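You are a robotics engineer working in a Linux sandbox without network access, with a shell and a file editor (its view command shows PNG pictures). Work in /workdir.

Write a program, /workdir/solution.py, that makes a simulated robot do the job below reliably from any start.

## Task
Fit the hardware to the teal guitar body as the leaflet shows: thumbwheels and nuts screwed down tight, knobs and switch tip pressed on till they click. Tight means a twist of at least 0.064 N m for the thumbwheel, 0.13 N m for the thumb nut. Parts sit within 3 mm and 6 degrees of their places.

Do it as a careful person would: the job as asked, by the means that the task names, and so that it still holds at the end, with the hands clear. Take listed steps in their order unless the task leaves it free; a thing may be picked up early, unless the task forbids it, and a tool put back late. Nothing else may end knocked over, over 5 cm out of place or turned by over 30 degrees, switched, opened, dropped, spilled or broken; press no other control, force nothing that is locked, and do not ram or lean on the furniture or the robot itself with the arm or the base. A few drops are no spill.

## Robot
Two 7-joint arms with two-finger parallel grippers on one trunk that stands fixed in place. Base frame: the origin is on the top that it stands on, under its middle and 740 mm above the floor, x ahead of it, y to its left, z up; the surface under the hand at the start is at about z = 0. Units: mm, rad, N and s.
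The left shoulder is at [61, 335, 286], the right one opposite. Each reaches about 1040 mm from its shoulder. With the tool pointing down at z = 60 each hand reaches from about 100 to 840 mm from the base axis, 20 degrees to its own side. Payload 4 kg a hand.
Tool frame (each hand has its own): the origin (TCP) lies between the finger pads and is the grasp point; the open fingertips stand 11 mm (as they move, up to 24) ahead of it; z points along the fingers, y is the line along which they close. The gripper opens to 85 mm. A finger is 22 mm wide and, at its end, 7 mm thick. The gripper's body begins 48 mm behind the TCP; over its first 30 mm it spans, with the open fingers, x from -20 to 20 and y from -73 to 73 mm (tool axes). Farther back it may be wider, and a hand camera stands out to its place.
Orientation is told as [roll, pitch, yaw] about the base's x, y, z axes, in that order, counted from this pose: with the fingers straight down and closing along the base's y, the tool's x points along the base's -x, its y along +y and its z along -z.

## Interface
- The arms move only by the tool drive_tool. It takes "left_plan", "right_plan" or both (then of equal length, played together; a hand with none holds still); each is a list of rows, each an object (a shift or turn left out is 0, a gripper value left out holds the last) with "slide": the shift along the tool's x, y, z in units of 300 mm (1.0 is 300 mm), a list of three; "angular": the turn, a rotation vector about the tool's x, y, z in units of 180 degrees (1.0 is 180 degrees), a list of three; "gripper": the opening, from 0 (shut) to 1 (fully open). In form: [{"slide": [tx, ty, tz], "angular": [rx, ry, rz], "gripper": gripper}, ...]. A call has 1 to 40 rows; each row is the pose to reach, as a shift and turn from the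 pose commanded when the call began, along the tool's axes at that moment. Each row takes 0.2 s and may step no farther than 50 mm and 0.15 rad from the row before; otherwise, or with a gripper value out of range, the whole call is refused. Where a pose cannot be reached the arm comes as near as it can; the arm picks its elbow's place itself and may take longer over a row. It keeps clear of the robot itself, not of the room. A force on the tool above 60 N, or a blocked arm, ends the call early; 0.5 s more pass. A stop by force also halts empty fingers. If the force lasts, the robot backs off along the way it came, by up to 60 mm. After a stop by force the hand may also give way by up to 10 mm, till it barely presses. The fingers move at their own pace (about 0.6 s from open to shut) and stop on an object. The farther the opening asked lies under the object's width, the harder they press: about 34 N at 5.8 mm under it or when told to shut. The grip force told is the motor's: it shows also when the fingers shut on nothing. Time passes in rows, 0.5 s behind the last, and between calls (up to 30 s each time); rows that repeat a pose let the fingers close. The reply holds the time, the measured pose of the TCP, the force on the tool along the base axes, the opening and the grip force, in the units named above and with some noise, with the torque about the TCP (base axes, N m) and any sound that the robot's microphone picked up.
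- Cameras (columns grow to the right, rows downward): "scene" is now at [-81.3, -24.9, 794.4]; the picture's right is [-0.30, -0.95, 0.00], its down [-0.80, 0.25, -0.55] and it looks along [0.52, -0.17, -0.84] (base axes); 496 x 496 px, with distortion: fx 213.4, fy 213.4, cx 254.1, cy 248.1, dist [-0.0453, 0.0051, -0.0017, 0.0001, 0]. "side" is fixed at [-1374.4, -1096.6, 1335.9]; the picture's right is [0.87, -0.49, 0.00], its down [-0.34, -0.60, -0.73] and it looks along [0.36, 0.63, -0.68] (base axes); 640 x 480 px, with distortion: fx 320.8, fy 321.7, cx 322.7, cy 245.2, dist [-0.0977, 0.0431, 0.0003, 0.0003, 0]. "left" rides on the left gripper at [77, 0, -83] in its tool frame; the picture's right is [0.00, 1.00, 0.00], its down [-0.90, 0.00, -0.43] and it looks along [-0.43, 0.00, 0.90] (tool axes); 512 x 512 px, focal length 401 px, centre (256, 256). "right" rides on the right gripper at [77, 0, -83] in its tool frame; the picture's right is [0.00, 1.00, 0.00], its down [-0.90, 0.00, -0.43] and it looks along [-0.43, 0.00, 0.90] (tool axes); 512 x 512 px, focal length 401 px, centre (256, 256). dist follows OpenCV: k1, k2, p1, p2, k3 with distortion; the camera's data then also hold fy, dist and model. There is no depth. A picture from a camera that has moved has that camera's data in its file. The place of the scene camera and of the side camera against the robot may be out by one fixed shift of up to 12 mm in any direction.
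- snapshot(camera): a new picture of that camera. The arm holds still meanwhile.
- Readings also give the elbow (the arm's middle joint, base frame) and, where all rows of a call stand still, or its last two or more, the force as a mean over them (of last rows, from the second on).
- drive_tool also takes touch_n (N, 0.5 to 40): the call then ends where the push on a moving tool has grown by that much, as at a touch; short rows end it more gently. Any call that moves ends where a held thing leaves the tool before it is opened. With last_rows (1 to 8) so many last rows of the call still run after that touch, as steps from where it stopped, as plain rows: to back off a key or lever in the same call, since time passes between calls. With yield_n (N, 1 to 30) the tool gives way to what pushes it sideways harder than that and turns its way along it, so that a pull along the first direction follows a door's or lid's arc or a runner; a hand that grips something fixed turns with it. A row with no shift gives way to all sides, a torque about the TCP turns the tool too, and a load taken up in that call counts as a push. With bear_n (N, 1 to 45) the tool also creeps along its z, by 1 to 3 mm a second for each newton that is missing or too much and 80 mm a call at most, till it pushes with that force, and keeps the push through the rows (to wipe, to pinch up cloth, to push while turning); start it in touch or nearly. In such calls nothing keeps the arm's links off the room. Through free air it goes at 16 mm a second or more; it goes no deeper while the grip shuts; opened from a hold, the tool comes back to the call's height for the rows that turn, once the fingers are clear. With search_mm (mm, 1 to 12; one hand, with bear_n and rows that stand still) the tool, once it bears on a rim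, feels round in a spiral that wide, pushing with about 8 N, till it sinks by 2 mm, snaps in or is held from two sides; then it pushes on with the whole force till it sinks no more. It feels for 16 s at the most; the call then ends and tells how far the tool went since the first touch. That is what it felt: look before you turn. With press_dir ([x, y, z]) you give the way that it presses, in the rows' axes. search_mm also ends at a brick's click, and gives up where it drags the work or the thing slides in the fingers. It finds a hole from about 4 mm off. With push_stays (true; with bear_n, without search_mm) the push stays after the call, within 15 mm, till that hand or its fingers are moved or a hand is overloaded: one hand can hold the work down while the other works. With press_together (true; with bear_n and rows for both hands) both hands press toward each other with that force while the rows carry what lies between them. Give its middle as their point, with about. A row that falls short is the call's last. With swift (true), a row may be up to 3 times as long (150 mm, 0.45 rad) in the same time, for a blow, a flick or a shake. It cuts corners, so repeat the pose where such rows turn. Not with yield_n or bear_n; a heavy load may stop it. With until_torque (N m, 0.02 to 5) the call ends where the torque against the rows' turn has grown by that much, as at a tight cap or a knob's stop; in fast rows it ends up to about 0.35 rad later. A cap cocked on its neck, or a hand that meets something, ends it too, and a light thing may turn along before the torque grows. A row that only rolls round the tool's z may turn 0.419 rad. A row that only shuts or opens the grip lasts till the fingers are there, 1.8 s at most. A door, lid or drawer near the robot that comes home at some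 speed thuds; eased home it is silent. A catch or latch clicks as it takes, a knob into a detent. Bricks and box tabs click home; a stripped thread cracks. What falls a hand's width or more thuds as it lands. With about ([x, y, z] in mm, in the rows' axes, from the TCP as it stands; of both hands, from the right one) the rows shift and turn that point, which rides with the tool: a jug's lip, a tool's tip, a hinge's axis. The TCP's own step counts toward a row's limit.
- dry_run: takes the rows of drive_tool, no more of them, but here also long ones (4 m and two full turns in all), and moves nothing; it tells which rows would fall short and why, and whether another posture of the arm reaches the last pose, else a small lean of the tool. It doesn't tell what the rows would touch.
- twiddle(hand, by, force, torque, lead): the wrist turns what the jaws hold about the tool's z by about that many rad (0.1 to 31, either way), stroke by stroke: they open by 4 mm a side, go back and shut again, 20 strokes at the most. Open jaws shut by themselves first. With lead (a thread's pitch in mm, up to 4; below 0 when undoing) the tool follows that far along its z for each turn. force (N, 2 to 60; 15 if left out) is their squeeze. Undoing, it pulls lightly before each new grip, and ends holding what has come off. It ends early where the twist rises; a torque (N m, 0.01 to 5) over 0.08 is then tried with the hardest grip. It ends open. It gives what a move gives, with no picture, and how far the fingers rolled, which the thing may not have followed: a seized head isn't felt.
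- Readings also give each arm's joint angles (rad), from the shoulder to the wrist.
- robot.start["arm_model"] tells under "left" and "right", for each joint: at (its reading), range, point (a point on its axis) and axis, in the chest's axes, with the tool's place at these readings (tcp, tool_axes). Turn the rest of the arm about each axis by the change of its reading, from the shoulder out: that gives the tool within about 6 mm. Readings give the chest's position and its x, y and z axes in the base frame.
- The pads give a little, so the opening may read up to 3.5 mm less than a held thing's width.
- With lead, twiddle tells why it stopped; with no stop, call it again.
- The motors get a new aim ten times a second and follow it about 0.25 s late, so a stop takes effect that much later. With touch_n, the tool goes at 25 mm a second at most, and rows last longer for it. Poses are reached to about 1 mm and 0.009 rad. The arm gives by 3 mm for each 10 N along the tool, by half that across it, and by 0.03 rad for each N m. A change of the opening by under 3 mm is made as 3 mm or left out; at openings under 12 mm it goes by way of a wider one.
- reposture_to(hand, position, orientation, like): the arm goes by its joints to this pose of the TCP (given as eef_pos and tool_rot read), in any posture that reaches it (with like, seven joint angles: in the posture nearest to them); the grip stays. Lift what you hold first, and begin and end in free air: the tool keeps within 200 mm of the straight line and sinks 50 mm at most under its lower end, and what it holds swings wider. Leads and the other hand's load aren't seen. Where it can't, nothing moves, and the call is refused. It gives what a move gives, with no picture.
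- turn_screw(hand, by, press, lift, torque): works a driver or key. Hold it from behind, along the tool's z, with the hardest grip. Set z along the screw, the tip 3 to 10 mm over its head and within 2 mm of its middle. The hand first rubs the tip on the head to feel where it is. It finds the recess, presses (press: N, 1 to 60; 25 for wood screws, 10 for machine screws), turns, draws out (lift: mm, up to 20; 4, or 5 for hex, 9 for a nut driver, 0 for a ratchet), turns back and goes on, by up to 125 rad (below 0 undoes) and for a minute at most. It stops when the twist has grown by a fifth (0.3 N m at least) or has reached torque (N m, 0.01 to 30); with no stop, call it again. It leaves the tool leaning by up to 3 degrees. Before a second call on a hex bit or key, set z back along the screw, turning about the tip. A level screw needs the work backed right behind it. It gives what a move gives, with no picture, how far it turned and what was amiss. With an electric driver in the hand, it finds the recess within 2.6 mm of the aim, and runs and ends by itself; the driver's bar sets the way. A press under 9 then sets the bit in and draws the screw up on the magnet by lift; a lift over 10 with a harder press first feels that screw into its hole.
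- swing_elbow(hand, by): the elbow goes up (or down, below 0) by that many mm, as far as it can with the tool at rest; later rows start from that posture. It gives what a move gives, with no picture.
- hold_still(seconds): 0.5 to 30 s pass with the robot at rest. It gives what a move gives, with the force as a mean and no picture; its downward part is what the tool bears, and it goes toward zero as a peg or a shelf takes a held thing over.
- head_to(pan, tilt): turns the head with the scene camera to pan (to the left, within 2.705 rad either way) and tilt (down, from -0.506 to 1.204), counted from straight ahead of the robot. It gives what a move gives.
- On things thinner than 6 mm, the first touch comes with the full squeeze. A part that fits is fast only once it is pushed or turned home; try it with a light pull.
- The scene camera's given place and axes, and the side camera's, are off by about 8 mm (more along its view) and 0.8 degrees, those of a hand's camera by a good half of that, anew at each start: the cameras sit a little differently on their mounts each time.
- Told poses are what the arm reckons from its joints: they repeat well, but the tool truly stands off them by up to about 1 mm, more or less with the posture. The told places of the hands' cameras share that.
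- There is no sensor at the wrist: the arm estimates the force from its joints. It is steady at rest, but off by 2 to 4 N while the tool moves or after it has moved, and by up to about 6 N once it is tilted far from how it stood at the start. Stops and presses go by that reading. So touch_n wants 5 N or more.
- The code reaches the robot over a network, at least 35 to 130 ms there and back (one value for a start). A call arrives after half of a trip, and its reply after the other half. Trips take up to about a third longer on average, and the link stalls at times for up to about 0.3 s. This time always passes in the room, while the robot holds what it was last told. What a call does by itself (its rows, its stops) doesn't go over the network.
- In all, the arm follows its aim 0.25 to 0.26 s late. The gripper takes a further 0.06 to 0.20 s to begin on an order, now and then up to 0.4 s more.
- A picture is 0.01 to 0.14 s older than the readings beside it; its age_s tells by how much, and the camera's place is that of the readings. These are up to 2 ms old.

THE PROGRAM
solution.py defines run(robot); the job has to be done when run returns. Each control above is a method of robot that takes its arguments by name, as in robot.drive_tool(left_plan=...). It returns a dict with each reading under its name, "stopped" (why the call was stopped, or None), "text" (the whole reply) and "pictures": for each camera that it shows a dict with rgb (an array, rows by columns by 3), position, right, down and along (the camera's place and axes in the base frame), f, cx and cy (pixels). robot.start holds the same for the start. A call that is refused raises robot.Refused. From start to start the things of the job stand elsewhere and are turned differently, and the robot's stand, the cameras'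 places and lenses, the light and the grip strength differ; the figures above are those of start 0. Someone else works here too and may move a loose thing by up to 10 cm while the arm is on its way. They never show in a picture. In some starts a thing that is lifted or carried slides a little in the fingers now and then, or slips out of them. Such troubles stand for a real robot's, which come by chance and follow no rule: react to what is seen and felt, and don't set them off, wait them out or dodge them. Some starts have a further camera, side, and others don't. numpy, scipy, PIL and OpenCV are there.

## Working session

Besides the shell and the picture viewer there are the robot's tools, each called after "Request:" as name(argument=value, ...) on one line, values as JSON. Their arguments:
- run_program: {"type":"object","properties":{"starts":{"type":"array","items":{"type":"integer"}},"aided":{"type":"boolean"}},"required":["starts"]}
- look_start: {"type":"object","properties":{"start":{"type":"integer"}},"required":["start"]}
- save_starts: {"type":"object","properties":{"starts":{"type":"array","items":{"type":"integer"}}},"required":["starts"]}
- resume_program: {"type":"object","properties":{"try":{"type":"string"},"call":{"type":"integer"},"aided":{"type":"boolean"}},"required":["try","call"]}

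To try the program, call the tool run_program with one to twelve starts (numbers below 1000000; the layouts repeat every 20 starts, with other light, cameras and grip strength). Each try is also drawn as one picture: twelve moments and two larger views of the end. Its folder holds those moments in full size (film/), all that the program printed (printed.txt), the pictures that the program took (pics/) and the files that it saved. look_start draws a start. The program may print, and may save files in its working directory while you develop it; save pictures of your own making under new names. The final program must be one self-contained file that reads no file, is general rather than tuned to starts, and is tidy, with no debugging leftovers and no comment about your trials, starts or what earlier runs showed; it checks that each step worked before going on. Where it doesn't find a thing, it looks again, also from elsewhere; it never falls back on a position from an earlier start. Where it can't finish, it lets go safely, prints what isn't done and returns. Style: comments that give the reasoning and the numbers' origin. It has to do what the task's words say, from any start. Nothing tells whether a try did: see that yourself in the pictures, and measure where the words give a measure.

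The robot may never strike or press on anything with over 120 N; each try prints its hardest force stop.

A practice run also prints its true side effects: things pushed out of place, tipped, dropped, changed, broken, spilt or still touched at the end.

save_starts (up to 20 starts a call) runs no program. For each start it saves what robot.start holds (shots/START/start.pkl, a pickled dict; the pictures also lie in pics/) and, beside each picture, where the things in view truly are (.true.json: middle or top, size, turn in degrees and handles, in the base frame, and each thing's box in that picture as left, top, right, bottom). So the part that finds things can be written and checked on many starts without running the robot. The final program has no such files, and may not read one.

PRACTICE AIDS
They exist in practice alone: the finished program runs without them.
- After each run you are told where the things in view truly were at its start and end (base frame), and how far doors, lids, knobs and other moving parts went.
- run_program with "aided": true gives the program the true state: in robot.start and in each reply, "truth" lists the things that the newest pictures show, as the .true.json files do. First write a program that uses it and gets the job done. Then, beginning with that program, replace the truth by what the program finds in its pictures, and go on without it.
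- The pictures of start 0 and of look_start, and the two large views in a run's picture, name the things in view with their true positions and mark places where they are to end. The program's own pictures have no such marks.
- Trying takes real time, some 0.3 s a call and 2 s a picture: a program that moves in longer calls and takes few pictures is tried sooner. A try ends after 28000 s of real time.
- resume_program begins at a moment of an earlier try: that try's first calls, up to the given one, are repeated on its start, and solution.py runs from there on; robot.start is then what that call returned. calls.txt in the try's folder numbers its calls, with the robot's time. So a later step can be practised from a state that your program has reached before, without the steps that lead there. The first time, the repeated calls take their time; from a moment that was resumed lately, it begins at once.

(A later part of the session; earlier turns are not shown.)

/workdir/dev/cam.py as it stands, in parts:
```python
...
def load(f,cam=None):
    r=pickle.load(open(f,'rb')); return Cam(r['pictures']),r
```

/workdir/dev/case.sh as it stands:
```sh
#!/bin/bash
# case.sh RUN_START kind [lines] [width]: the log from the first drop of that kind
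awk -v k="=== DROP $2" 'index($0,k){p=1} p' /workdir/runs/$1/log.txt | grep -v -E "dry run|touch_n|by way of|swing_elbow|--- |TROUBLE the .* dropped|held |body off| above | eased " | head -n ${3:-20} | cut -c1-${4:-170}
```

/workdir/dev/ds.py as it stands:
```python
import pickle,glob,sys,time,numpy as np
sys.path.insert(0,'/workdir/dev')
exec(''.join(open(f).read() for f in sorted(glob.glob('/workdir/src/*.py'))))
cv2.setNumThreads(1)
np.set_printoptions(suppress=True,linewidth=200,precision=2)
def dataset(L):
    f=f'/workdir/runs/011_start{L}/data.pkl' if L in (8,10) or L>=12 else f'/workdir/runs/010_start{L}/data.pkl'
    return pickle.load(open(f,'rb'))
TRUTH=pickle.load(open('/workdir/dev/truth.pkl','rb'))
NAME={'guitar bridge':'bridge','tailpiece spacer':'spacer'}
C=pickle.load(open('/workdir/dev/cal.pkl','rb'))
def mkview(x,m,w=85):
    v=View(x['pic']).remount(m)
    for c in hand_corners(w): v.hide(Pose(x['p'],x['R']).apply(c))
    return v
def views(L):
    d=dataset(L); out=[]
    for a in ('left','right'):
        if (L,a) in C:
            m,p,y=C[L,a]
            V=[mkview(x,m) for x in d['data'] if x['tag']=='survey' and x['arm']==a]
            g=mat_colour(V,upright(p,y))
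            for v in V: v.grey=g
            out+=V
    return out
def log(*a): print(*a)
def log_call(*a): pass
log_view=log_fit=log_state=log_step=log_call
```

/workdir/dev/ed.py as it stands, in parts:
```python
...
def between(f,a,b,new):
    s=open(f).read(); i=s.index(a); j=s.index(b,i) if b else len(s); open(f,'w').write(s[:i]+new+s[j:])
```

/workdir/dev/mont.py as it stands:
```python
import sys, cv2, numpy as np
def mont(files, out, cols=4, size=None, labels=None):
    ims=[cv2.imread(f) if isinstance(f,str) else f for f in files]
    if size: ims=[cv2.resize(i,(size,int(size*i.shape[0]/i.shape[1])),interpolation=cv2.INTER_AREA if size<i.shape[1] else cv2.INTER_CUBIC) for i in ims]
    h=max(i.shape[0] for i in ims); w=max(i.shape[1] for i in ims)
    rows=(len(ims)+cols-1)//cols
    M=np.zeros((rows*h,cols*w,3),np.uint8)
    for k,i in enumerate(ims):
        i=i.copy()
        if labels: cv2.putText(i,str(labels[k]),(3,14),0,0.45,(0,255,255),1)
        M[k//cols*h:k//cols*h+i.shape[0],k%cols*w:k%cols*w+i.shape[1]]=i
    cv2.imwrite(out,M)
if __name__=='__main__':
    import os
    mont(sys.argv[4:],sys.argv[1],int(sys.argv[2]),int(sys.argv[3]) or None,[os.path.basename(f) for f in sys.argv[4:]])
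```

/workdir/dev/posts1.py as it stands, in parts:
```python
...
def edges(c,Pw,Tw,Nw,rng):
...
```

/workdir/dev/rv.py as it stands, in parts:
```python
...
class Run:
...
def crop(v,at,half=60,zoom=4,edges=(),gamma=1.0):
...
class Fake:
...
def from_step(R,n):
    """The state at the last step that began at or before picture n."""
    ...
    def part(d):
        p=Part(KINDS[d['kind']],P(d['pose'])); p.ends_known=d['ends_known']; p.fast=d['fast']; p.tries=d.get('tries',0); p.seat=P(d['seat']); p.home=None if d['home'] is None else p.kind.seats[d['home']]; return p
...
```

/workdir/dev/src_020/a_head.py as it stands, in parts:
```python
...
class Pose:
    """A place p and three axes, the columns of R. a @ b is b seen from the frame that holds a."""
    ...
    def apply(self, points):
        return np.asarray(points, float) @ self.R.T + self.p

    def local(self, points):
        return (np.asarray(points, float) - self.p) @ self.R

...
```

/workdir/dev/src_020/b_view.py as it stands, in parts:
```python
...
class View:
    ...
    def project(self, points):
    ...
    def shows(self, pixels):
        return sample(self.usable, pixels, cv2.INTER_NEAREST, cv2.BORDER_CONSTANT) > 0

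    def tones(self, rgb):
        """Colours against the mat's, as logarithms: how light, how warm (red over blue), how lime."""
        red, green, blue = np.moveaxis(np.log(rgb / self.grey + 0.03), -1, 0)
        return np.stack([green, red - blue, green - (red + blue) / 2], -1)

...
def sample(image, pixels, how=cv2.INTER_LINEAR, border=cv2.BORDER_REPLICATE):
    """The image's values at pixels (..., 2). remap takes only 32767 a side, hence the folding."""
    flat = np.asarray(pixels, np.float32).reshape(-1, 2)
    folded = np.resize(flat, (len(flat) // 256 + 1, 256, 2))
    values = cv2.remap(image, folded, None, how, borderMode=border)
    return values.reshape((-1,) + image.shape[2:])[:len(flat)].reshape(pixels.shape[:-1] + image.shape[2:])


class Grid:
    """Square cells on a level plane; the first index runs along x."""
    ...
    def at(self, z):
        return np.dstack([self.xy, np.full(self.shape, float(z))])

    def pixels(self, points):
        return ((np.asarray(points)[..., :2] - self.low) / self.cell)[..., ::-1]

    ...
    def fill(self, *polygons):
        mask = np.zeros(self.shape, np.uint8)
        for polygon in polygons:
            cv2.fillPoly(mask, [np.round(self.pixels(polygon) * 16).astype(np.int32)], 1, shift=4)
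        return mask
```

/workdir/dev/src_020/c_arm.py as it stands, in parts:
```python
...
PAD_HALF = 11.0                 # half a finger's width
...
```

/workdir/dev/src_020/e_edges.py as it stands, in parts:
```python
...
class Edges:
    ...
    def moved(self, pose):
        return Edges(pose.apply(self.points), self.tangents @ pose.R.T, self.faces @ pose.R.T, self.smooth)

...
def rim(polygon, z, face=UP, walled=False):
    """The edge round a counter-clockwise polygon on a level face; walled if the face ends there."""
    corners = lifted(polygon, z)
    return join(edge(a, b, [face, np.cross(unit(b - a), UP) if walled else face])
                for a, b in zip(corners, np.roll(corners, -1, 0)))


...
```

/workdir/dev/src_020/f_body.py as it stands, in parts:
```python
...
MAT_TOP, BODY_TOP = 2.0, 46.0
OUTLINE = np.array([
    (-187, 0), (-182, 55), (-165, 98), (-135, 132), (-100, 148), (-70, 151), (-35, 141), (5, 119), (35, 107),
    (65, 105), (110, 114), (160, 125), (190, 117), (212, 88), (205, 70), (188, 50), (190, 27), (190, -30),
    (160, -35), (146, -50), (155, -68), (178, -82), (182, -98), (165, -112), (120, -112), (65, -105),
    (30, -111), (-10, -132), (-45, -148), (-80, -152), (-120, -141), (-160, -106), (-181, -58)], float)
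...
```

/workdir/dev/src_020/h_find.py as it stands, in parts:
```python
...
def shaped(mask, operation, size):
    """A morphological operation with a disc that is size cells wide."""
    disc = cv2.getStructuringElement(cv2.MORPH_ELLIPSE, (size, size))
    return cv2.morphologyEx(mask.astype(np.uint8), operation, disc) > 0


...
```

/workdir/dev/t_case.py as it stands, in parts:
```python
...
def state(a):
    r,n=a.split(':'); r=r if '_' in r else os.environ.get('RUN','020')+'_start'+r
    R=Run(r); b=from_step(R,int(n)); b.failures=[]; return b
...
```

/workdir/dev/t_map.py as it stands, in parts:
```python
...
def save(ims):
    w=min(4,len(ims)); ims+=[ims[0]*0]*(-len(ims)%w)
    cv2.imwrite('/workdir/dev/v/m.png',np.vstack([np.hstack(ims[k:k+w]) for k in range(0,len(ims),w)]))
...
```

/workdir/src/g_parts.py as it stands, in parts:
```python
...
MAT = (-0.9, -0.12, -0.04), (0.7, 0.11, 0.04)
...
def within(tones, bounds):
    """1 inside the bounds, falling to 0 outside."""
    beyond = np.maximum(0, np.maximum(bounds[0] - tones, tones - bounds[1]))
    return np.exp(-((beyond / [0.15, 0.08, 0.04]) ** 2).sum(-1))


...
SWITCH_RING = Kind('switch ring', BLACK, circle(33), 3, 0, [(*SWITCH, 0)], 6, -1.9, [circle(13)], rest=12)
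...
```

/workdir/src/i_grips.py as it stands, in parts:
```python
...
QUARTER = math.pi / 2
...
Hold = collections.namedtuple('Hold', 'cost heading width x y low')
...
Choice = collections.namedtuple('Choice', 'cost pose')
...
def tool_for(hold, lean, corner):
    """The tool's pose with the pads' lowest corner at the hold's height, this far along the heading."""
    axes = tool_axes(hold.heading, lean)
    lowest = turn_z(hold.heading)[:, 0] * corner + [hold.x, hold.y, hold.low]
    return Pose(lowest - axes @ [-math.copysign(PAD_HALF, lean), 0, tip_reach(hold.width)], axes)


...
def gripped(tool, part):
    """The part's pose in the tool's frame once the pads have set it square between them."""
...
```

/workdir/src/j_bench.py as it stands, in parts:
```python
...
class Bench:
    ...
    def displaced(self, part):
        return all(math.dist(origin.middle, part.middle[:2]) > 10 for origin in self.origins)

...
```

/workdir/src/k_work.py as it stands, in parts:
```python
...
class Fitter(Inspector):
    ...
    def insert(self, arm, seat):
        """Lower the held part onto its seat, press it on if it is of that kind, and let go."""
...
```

View /workdir/dev/v/m.png

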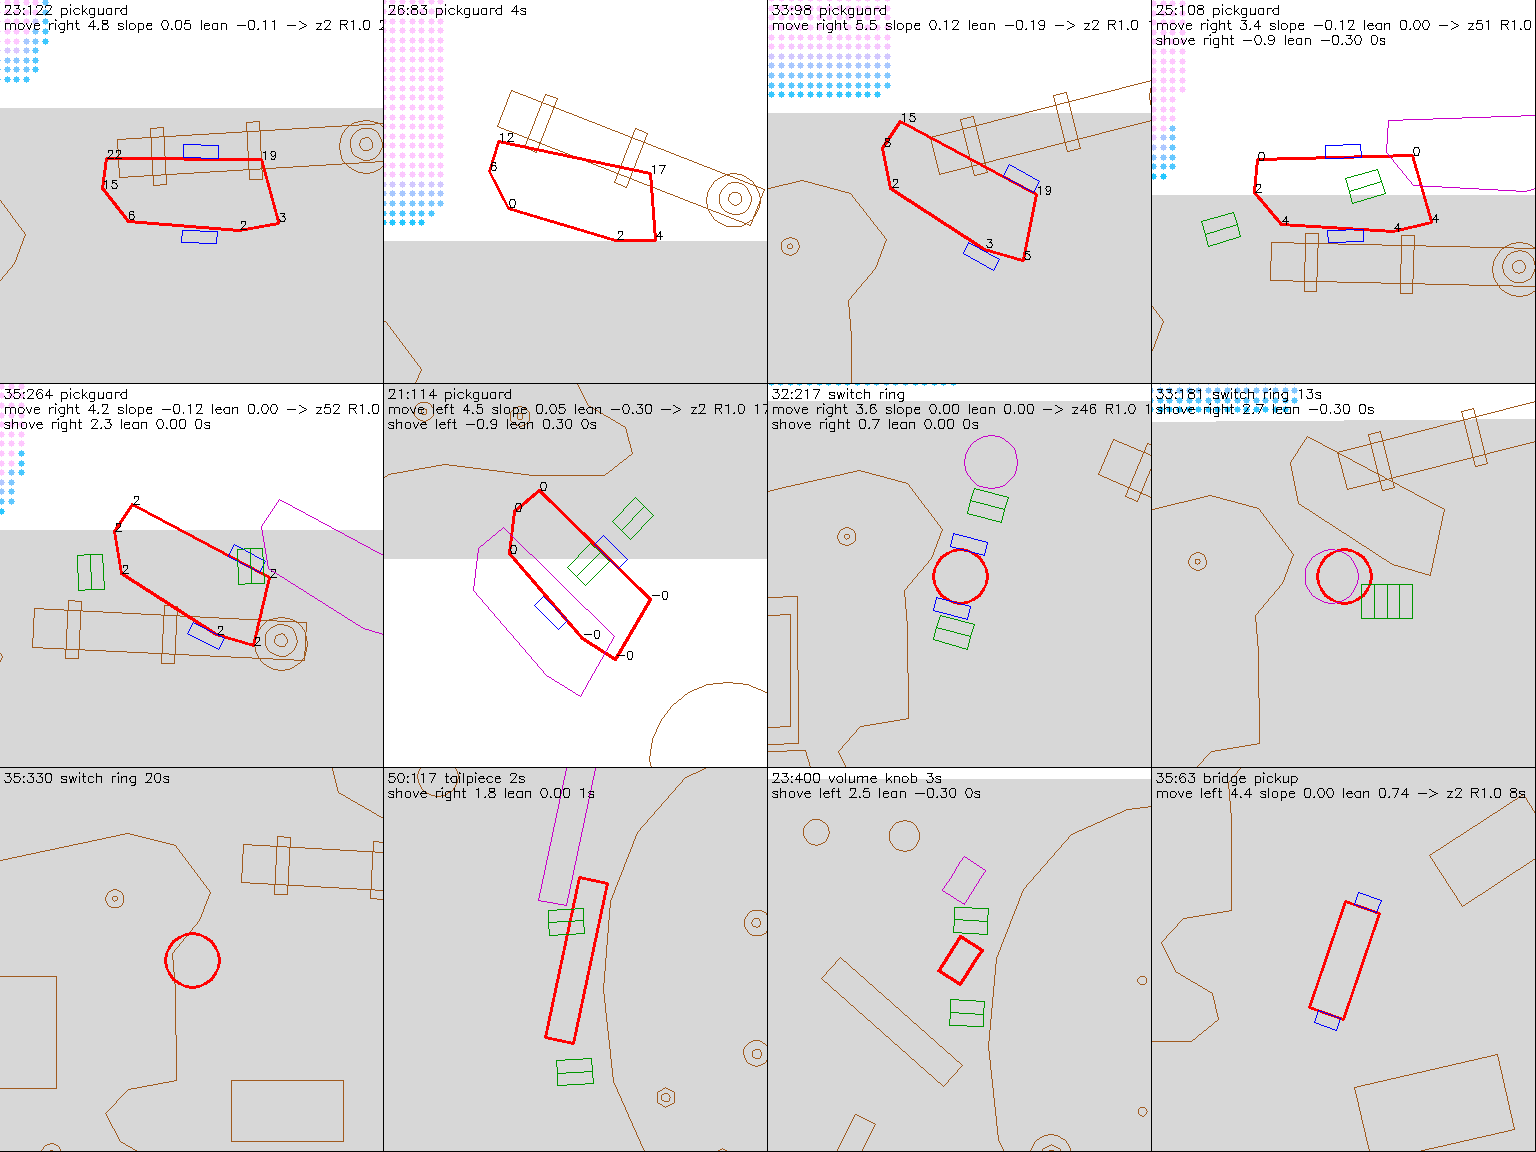

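```bash
cd /workdir; dev/case.sh 020_start35 "switch ring" 22 200; cat dev/t_c.py | head -20
```

```text
  2974 #319 === DROP switch ring row 6 at [ 408.63 -249.36  102.5 ] now [ 386.2 -166.6  101.3]
  2989 #321 seek switch ring [(0.56, 394.0, -188.0, 2.0, 0), (0.48, 395.0, -187.0, 14.0, 0), (0.48, 394.0, -188.0, 0.0, 13)]
  2989 #321 found switch ring [ 394.46 -188.06    3.5 ] 0.0   0.56
  2991 #321    truth {'name': 'pickup ring', 'centre': [271.0, -196.0, 26.0], 'yaw': -16.0, 'tilt': 90, 'foot_top_z': [2.0, 50.0]}
  2991 #321    truth {'name': 'pickup ring', 'centre': [349.0, 12.0, 50.0], 'yaw': 90.0, 'tilt': 0, 'foot_top_z': [46.0, 54.0]}
  2991 #321    truth {'name': 'switch ring', 'centre': [395.0, -188.0, 4.0], 'yaw': 86.0, 'tilt': 180, 'foot_top_z': [2.0, 5.0]}
  3038 #328 loose switch ring at [ 393.75 -187.97    2.17] off [-0.71  0.09 -1.33] 0.0 match 0.42 paint 1.0
  3049 #330 seek switch ring [(0.44, 394.0, -188.0, 2.0, 0), (0.4, 391.0, -189.0, -2.0, 20), (0.0, 433.0, -140.0, 47.0, 0)]
  3070 #334 seek switch ring [(0.6, 394.0, -188.0, 4.0, 0), (0.6, 394.0, -188.0, 4.0, 0), (0.53, 396.0, -189.0, 12.0, 0)]
  3070 #334 found switch ring [ 393.95 -187.66    3.5 ] -0.0   0.6
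  3074 #334    truth {'name': 'pickup ring', 'centre': [271.0, -196.0, 26.0], 'yaw': -16.0, 'tilt': 90, 'foot_top_z': [2.0, 50.0]}
  3074 #334    truth {'name': 'pickup ring', 'centre': [349.0, 12.0, 50.0], 'yaw': 90.0, 'tilt': 0, 'foot_top_z': [46.0, 54.0]}
  3074 #334    truth {'name': 'switch ring', 'centre': [395.0, -188.0, 4.0], 'yaw': 86.0, 'tilt': 180, 'foot_top_z': [2.0, 5.0]}
  3074 #334 TROUBLE no hand had room to take a switch ring
  3122 #341 loose switch ring at [ 394.8  -187.74    3.76] off [ 0.85 -0.08  0.26] -0.0 match 0.39 paint 1.0
  3122 #341 TROUBLE no hand had room to take a switch ring
  3176 #348 loose switch ring at [ 394.72 -187.91    3.68] off [-0.08 -0.17 -0.07] -0.0 match 0.43 paint 1.0
  3176 #348 TROUBLE no hand had room to take a switch ring
  3232 #355 loose switch ring at [ 393.86 -188.12    2.29] off [-0.86 -0.22 -1.39] -0.0 match 0.41 paint 1.0
  3232 #355 TROUBLE no hand had room to take a switch ring
  3288 #362 loose switch ring at [ 394.19 -187.93    2.95] off [0.34 0.2  0.66] -0.0 match 0.37 paint 1.0
  3288 #362 TROUBLE no hand had room to take a switch ring
"""t_c.py run:n:k ...: plain zoomed crops of logged fits."""
import sys; sys.path.insert(0,'/workdir/dev')
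from rv import *
ims=[]; runs={}
for a in sys.argv[1:]:
    r,last,*w=a.split(':'); r=r if '_' in r else os.environ.get('RUN','020')+'_start'+r; R=runs.setdefault(r,None) or Run(r); runs[r]=R
    f=[f for f in R.fits if f[0][-1]==int(last)][-1]; pose=Pose(f[1],f[2]); k=KINDS[f[3]]
    for n in ([f[0][int(w[0])]] if w else f[0]):
        v=R[n]; h=int(1.15*401*(k.radius+5)/np.linalg.norm(v.camera.p-pose.p))
        im=cv2.resize(crop(v,pose.apply(UP*k.height/2),h,max(2,400//h),[],.8),(380,380),interpolation=cv2.INTER_AREA); cv2.putText(im,r[-2:]+' #%d'%n,(280,16),0,.5,(0,255,255),1); ims.append(im)
w=min(4,len(ims)); ims+=[ims[0]*0]*(-len(ims)%w)
cv2.imwrite('/workdir/dev/v/m.png',np.vstack([np.hstack(ims[k:k+w]) for k in range(0,len(ims),w)]))
```

```bash
cd /workdir; cat > dev/t_o.py <<'EOF'
import sys; sys.path.insert(0,'/workdir/dev')
from rv import *
R=Run('020_start35'); b=from_step(R,330); ims=[]
for n in (327,328,340,341,331,332,333,334):
    v=R[n]; top=rim(OUTLINE,0).moved(b.body); foot=rim(OUTLINE,-44).moved(b.body)
    ims.append(cv2.resize(crop(v,[395,-188,20],120 if n in (327,328,340,341) else 70,3,[top,foot,SWITCH_RING.edges.moved(Pose([395,-188,2]))],.7),(380,380),interpolation=cv2.INTER_AREA))
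cv2.imwrite('dev/v/m.png',np.vstack([np.hstack(ims[:4]),np.hstack(ims[4:])])); print(b.body.p,b.body.yaw,b.body.local([395,-188,0]))
EOF
python dev/t_o.py
```

```text
[348.75  12.26  45.82] -1.5687047581957132 [200.36  45.83 -45.82]
```

View /workdir/dev/v/m.png

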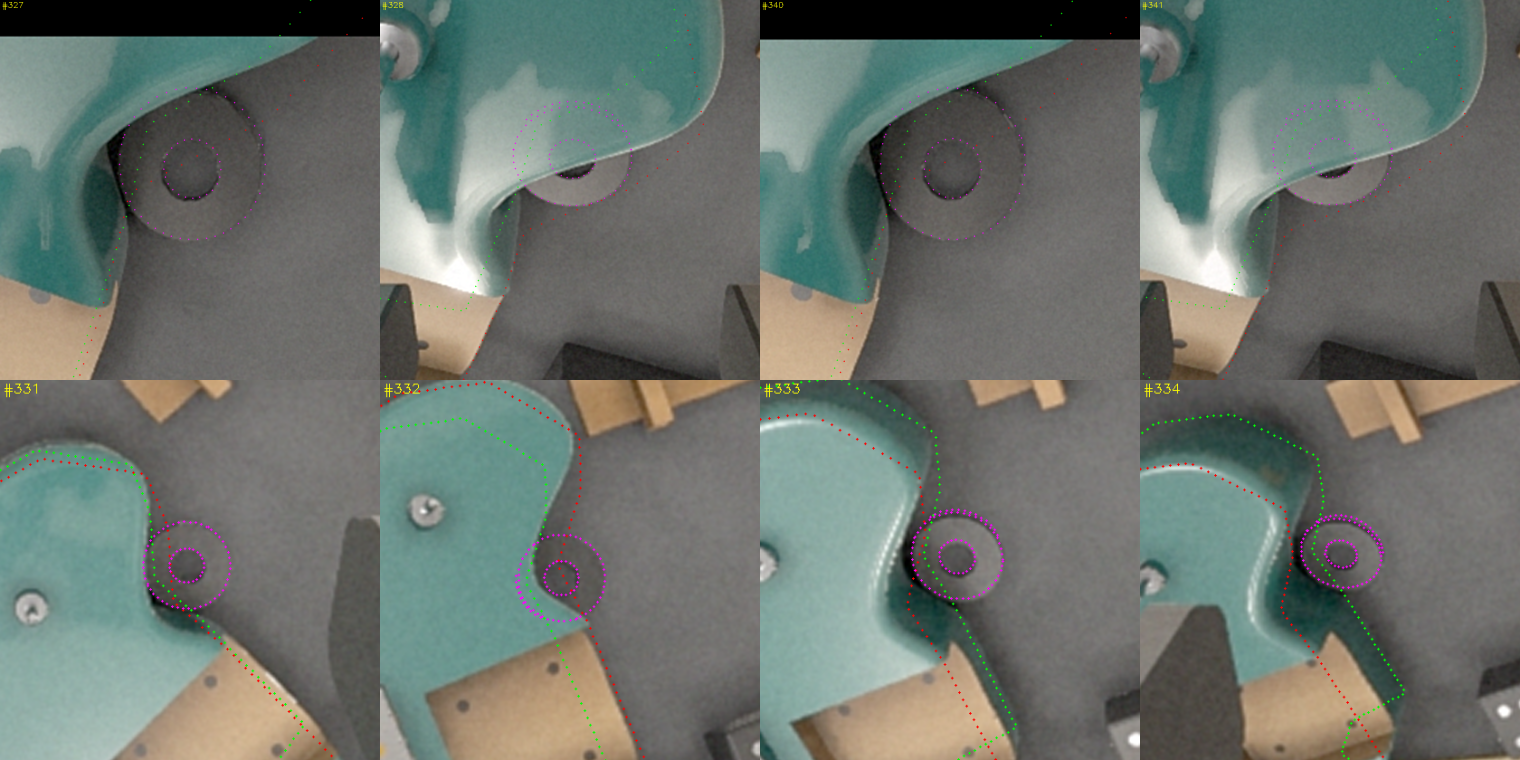

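```bash
cd /workdir; cat > dev/t_o.py <<'EOF'
import sys; sys.path.insert(0,'/workdir/dev')
from rv import *
g=Grid((-210,-175),(235,175),0.5)
def one(name):
    R=Run(name); body=Pose(*R.state['body']); out=np.zeros((3,)+g.shape,np.float32)
    for n in list(R.meta)[:400]:
        m=R.meta[n]
        if m['load'] or m['tool'][0][2]<150 or np.linalg.norm(m['told'][0][:2]-body.p[:2])>330: continue
        if n>36 and name[:3]!='020': continue
        v=R[n]
        for k,z in enumerate((-40,-22,-6)):
            px=v.project(body.apply(g.at(z))); t=v.tones(sample(v.rgb,px))
            out[k]+=(within(t,MAT)>.6)&v.shows(px)&(t[...,1]>-.07)&(t[...,0]<.45)&(t[...,0]>-.5)
    return out
if __name__=='__main__':
    from multiprocessing import Pool
    o=sum(Pool(2).map(one,['020_start35','020_start32','020_start33','020_start23','020_start26','020_start21'],1)); np.save('dev/outl.npy',o)
    im=np.clip(o[1]/12,0,1)[...,None]*np.array([255,255,255.]); im=np.ascontiguousarray(im.astype(np.uint8))
    cv2.polylines(im,[np.round(g.pixels(OUTLINE)).astype(np.int32)],True,(0,0,255),1)
    cv2.imwrite('dev/v/m.png',cv2.resize(im,None,fx=1.5,fy=1.5))
EOF
time python dev/t_o.py
```

```text
real	1m35.360s
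user	2m46.223s
sys	0m9.981s
```

View /workdir/dev/v/m.png

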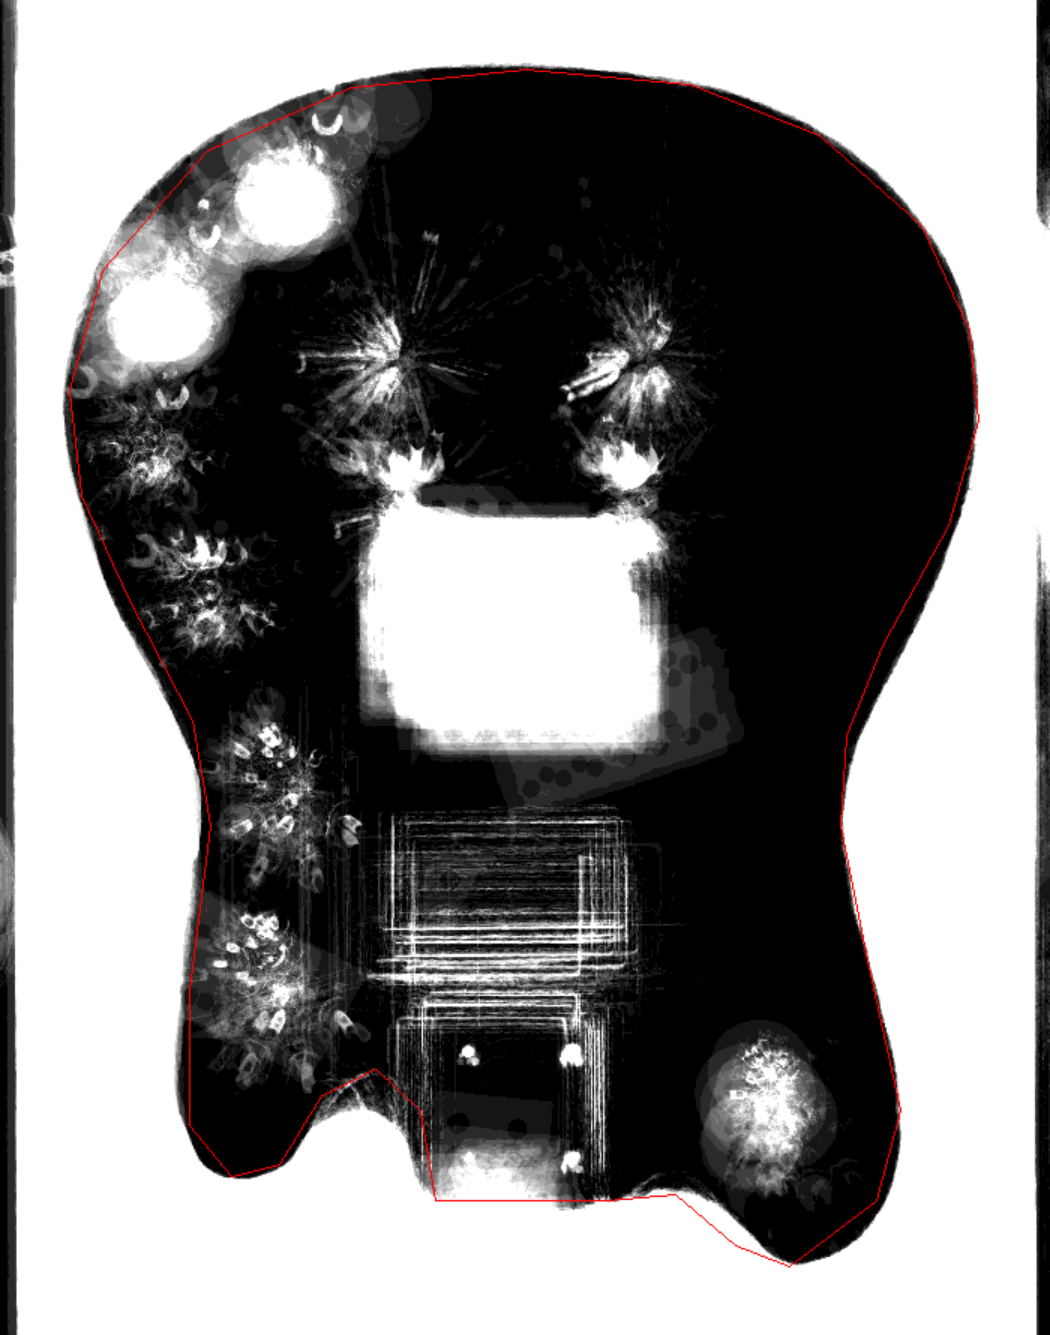

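```bash
cd /workdir; cat > dev/t_o.py <<'EOF'
import sys; sys.path.insert(0,'/workdir/dev')
from rv import *
g=Grid((-210,-175),(235,175),0.5)
def one(name):
    R=Run(name); body=Pose(*R.state['body']); out=np.zeros((2,)+g.shape,np.float32); P=body.apply(g.at(-20))
    for n in list(R.meta)[:400]:
        m=R.meta[n]
        if m['load'] or m['tool'][0][2]<110 or np.linalg.norm(m['told'][0][:2]-body.p[:2])>330: continue
        if n>36 and name[:3]!='020': continue
        v=R[n]; px=v.project(P); t=v.tones(sample(v.rgb,px))
        ray=v.camera.p-P; steep=(np.hypot(ray[...,0],ray[...,1])<0.13*ray[...,2])&v.shows(px)
        out[0]+=steep; out[1]+=steep&(t[...,1]>-.12)&(t[...,1]<.2)&(t[...,0]<.5)
    return out
if __name__=='__main__':
    from multiprocessing import Pool
    names=[os.path.basename(d) for d in sorted(glob.glob('runs/0[12][09]_start*'))  if os.path.basename(d)[:3] in('019','020')]
    o=sum(Pool(2).map(one,names,1)); np.save('dev/outl.npy',o)
    f=o[1]/np.maximum(o[0],1); im=np.dstack([f,f,f])*255; im[o[0]==0]=(255,128,0); im=np.ascontiguousarray(im.astype(np.uint8))
    cv2.polylines(im,[np.round(g.pixels(OUTLINE)).astype(np.int32)],True,(0,0,255),1)
    cv2.imwrite('dev/v/m.png',cv2.resize(im,None,fx=1.5,fy=1.5))
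EOF
time python dev/t_o.py
```

```text
real	0m56.519s
user	1m37.768s
sys	0m5.915s
```

View /workdir/dev/v/m.png

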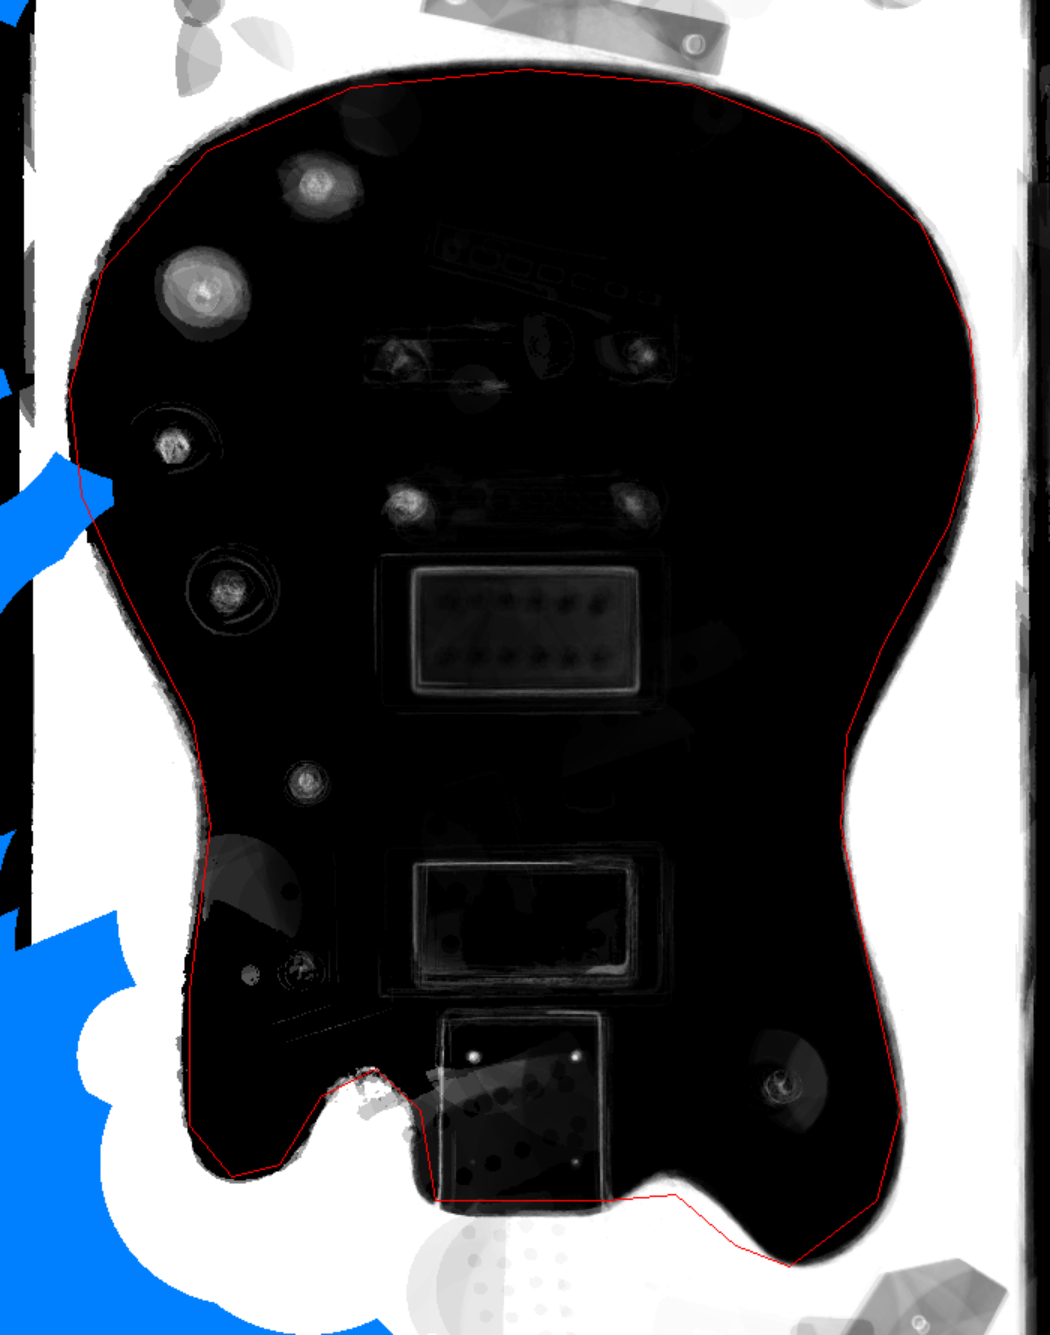

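```bash
cd /workdir; cat > dev/t_o2.py <<'EOF'
import sys; sys.path.insert(0,'/workdir/dev')
from rv import *
g=Grid((-210,-175),(235,175),0.5); o=np.load('dev/outl.npy'); f=o[1]/np.maximum(o[0],1)
old=g.fill(OUTLINE)>0; f[o[0]==0]=1-shaped(old,cv2.MORPH_DILATE,9)[o[0]==0]
m=(f<0.45)&shaped(old,cv2.MORPH_DILATE,41); m|=shaped(old,cv2.MORPH_ERODE,41)
m=ndimage.binary_fill_holes(shaped(shaped(m,cv2.MORPH_CLOSE,9),cv2.MORPH_OPEN,21))
m=cv2.GaussianBlur(m.astype(np.float32),(0,0),3)>0.58
c=max(cv2.findContours(m.astype(np.uint8),cv2.RETR_EXTERNAL,cv2.CHAIN_APPROX_NONE)[0],key=len)
p=cv2.approxPolyDP(c,2.3,True)[:,0]; xy=np.round(p[:,::-1]*.5+g.low).astype(int)
area=lambda q:(q[:,0]*np.roll(q[:,1],-1)-q[:,1]*np.roll(q[:,0],-1)).sum()
if area(xy)*area(OUTLINE)<0: xy=xy[::-1]
xy=np.roll(xy,-xy[:,0].argmin(),0); print(len(xy),[tuple(q) for q in xy.tolist()])
im=np.ascontiguousarray((np.dstack([f,f,f])*255).astype(np.uint8)); cv2.polylines(im,[np.round(g.pixels(xy)).astype(np.int32)],True,(0,0,255),1)
cv2.imwrite('dev/v/m.png',cv2.resize(im,None,fx=1.3,fy=1.3))
EOF
python dev/t_o2.py; grep -n OUTLINE src/*.py | grep -v GUARD_OUT; sed -n 40,78p src/f_body.py
```

```text
54 [(-189, -22), (-189, 16), (-185, 46), (-175, 80), (-160, 107), (-142, 128), (-119, 142), (-103, 146), (-86, 149), (-49, 148), (-17, 138), (42, 109), (60, 106), (70, 106), (94, 110), (145, 124), (175, 125), (186, 122), (197, 116), (208, 102), (211, 89), (208, 82), (190, 64), (184, 54), (182, 48), (182, 42), (194, 22), (194, -25), (187, -35), (180, -37), (160, -38), (148, -50), (149, -60), (174, -77), (181, -86), (182, -92), (182, -102), (172, -110), (160, -114), (109, -113), (99, -110), (74, -108), (46, -109), (32, -114), (6, -128), (-31, -146), (-57, -152), (-88, -152), (-112, -146), (-128, -140), (-148, -126),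 (-162, -110), (-174, -86), (-184, -58)]
src/f_body.py:8:OUTLINE = np.array([
src/f_body.py:44:        outline, *recesses = [polygon @ turn_z(yaw)[:2, :2].T for polygon in [OUTLINE, NECK_POCKET] + CAVITIES]
src/f_body.py:73:    around = body.apply(lifted(np.vstack([OUTLINE * 1.12, OUTLINE * 1.2]), MAT_TOP - BODY_TOP))
src/h_find.py:31:        outline = body.apply(lifted(OUTLINE, 0))
src/j_bench.py:48:        shapes = [(OUTLINE, 0, 0)] + FITTINGS
    patch = Grid((-260, -260), (260 + grid.cell / 2,) * 2, grid.cell)
    border = np.ones((int(40 / grid.cell) | 1,) * 2)
    matches = []
    for yaw in yaws:
        outline, *recesses = [polygon @ turn_z(yaw)[:2, :2].T for polygon in [OUTLINE, NECK_POCKET] + CAVITIES]
        inside = patch.fill(outline)
        template = (1.5 * inside - 0.5 * cv2.dilate(inside, border) - 4.0 * patch.fill(*recesses)) / inside.sum()
        scores = cv2.filter2D(evidence, -1, template.astype(np.float32), borderType=cv2.BORDER_CONSTANT)
        matches.append((scores.max(), upright([*grid.xy.reshape(-1, 2)[scores.argmax()], BODY_TOP], yaw)))
    return max(matches, key=lambda match: match[0])


def respot_body(view, body, reach):
    grid = Grid(body.p[:2] - 260 - reach, body.p[:2] + 260 + reach, 3)
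    return spot_body(view, grid, body.yaw + np.radians(np.arange(-30, 31, 2)))


def calibrate(views, body):
    """Fit the camera's mount and the body's pose to the recesses' edges, seen from all round.

    Returns both, and the share of the edges that were found where the fit puts them."""
    def scene(x):
        edges = RECESS_EDGES.moved(nudged(body, x[6:]))
        return [(view.remount(x[:6]), edges) for view in views]

    # An arm that reaches the body in few ways cannot tell its height from the camera's, so that is held tightly.
    body, spread = Pose([*body.p[:2], BODY_TOP], body.R), [6, 6, 8, 0.012, 0.012, 0.012, 10, 10, 0.15, 0, 0, 0.05]
    x, shown, found = fit_edges(scene, spread, (25, 25, 20, 16, 12, 8, 6, 4, 3, 2), wood_to_teal)
    return x[:6], nudged(body, x[6:]), found.sum() / max(shown.sum(), 1)


def mat_colour(views, body):
    """The mat is the dull, dark ground round the body."""
    around = body.apply(lifted(np.vstack([OUTLINE * 1.12, OUTLINE * 1.2]), MAT_TOP - BODY_TOP))
    colours = np.vstack([view.colours(view.project(around))[view.shows(view.project(around))] for view in views])
    dull = (colours.max(1) < 1.35 * colours.min(1)) & (colours[:, 1] < 140)
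    if dull.sum() < 8:
        raise Trouble('the mat round the body is not in view')
    return np.median(colours[dull], 0)
```

View /workdir/dev/v/m.png

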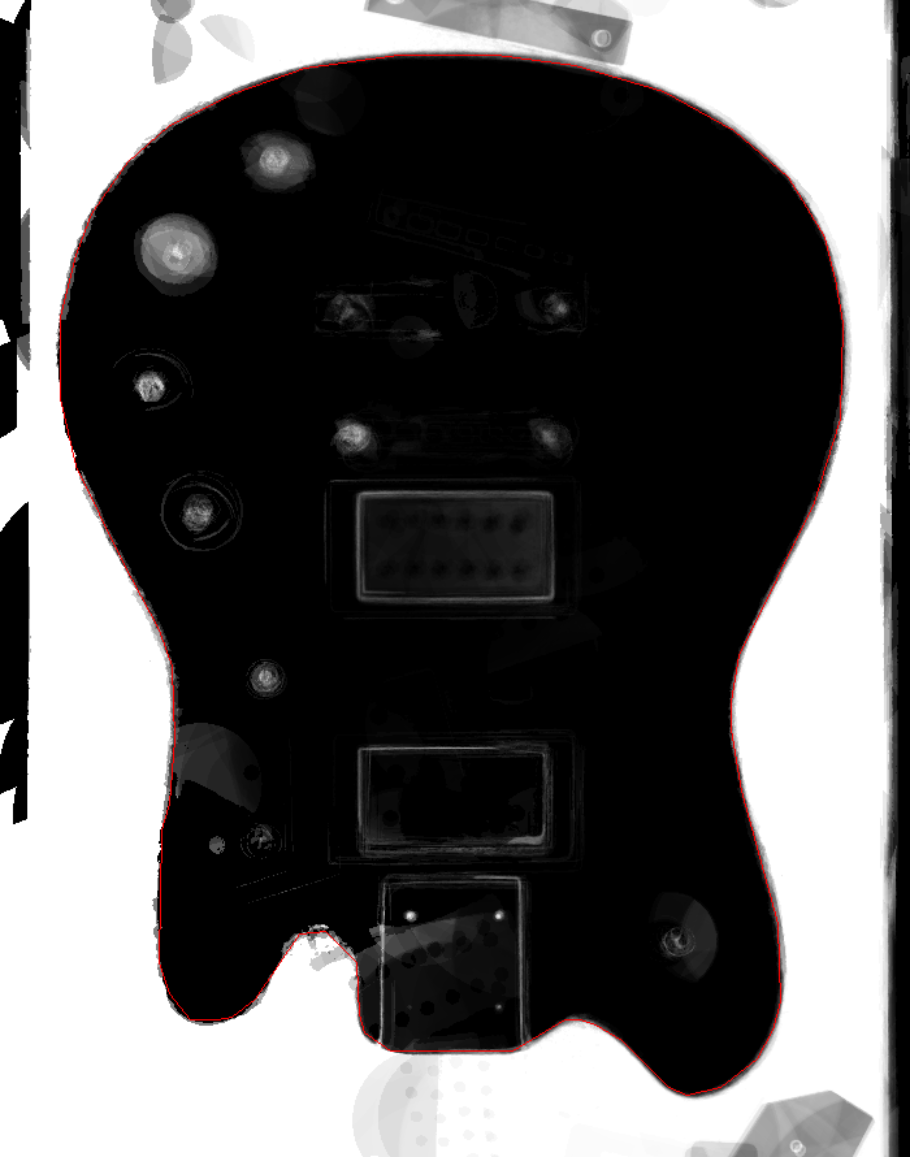

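```bash
cd /workdir; cat > dev/e22c.py <<'EOF'
import sys; sys.path.insert(0,'/workdir/dev')
from ed import *
F,G,I,J,K=['/workdir/src/'+f for f in ('f_body.py','g_parts.py','i_grips.py','j_bench.py','k_work.py')]
between(F,"OUTLINE = np.array([","CAVITIES =","""OUTLINE = np.array([
    (-189, -22), (-189, 16), (-185, 46), (-175, 80), (-160, 107), (-142, 128), (-119, 142), (-86, 149), (-49, 148),
    (-17, 138), (42, 109), (65, 106), (94, 110), (145, 124), (178, 125), (197, 116), (208, 102), (211, 89), (208, 82),
    (190, 64), (182, 50), (182, 42), (194, 22), (194, -25), (186, -36), (160, -38), (148, -50), (149, -60), (174, -77),
    (182, -88), (182, -102), (172, -110), (160, -114), (109, -113), (74, -108), (46, -109), (32, -114), (6, -128),
    (-31, -146), (-57, -152), (-88, -152), (-122, -143), (-148, -126), (-162, -110), (-174, -86), (-184, -58)], float)
""")
between(J,"        slopes = [None] +","\n        @functools.cache","""        slopes = (None, 0, 0.05, -0.05, 0.12, -0.12) if part.leans else (None, 0.05, -0.05)
        if not part.leans and not (part.kind.rest and self.displaced(part)):
            slopes = slopes[:1]
""")
between(I,"    back = points[abs(points[:, 1]) < 14, 0]","\n\ndef gripped(","""    # It starts 18 mm behind the part. A fingertip that slopes up towards the part would ride over it.
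    return [Choice(2 * abs(lean) + 4 * abs(y) / part.kind.radius, frame @ tool_for(
                Hold(0, k * QUARTER, 0, points[abs(points[:, 1] - y) < 14, 0].min() - 18, y, MAT_TOP + 1.1),
                lean, 0 if lean else -PAD_HALF))
            for y in (0, -5, 5, -10, 10) for k in range(4) for lean in (0, 0.3, -0.3, 0.6)
            if abs(y) < np.ptp(points[:, 1]) / 3 and lean * math.cos(k * QUARTER) < 0.1]
""")
EOF
python dev/e22c.py; python dev/t_map.py 23:122 26:83 33:98 25:108 35:264 21:114 32:217 23:207 35:330 50:117 23:400 35:63
```

```text
(no output)
```

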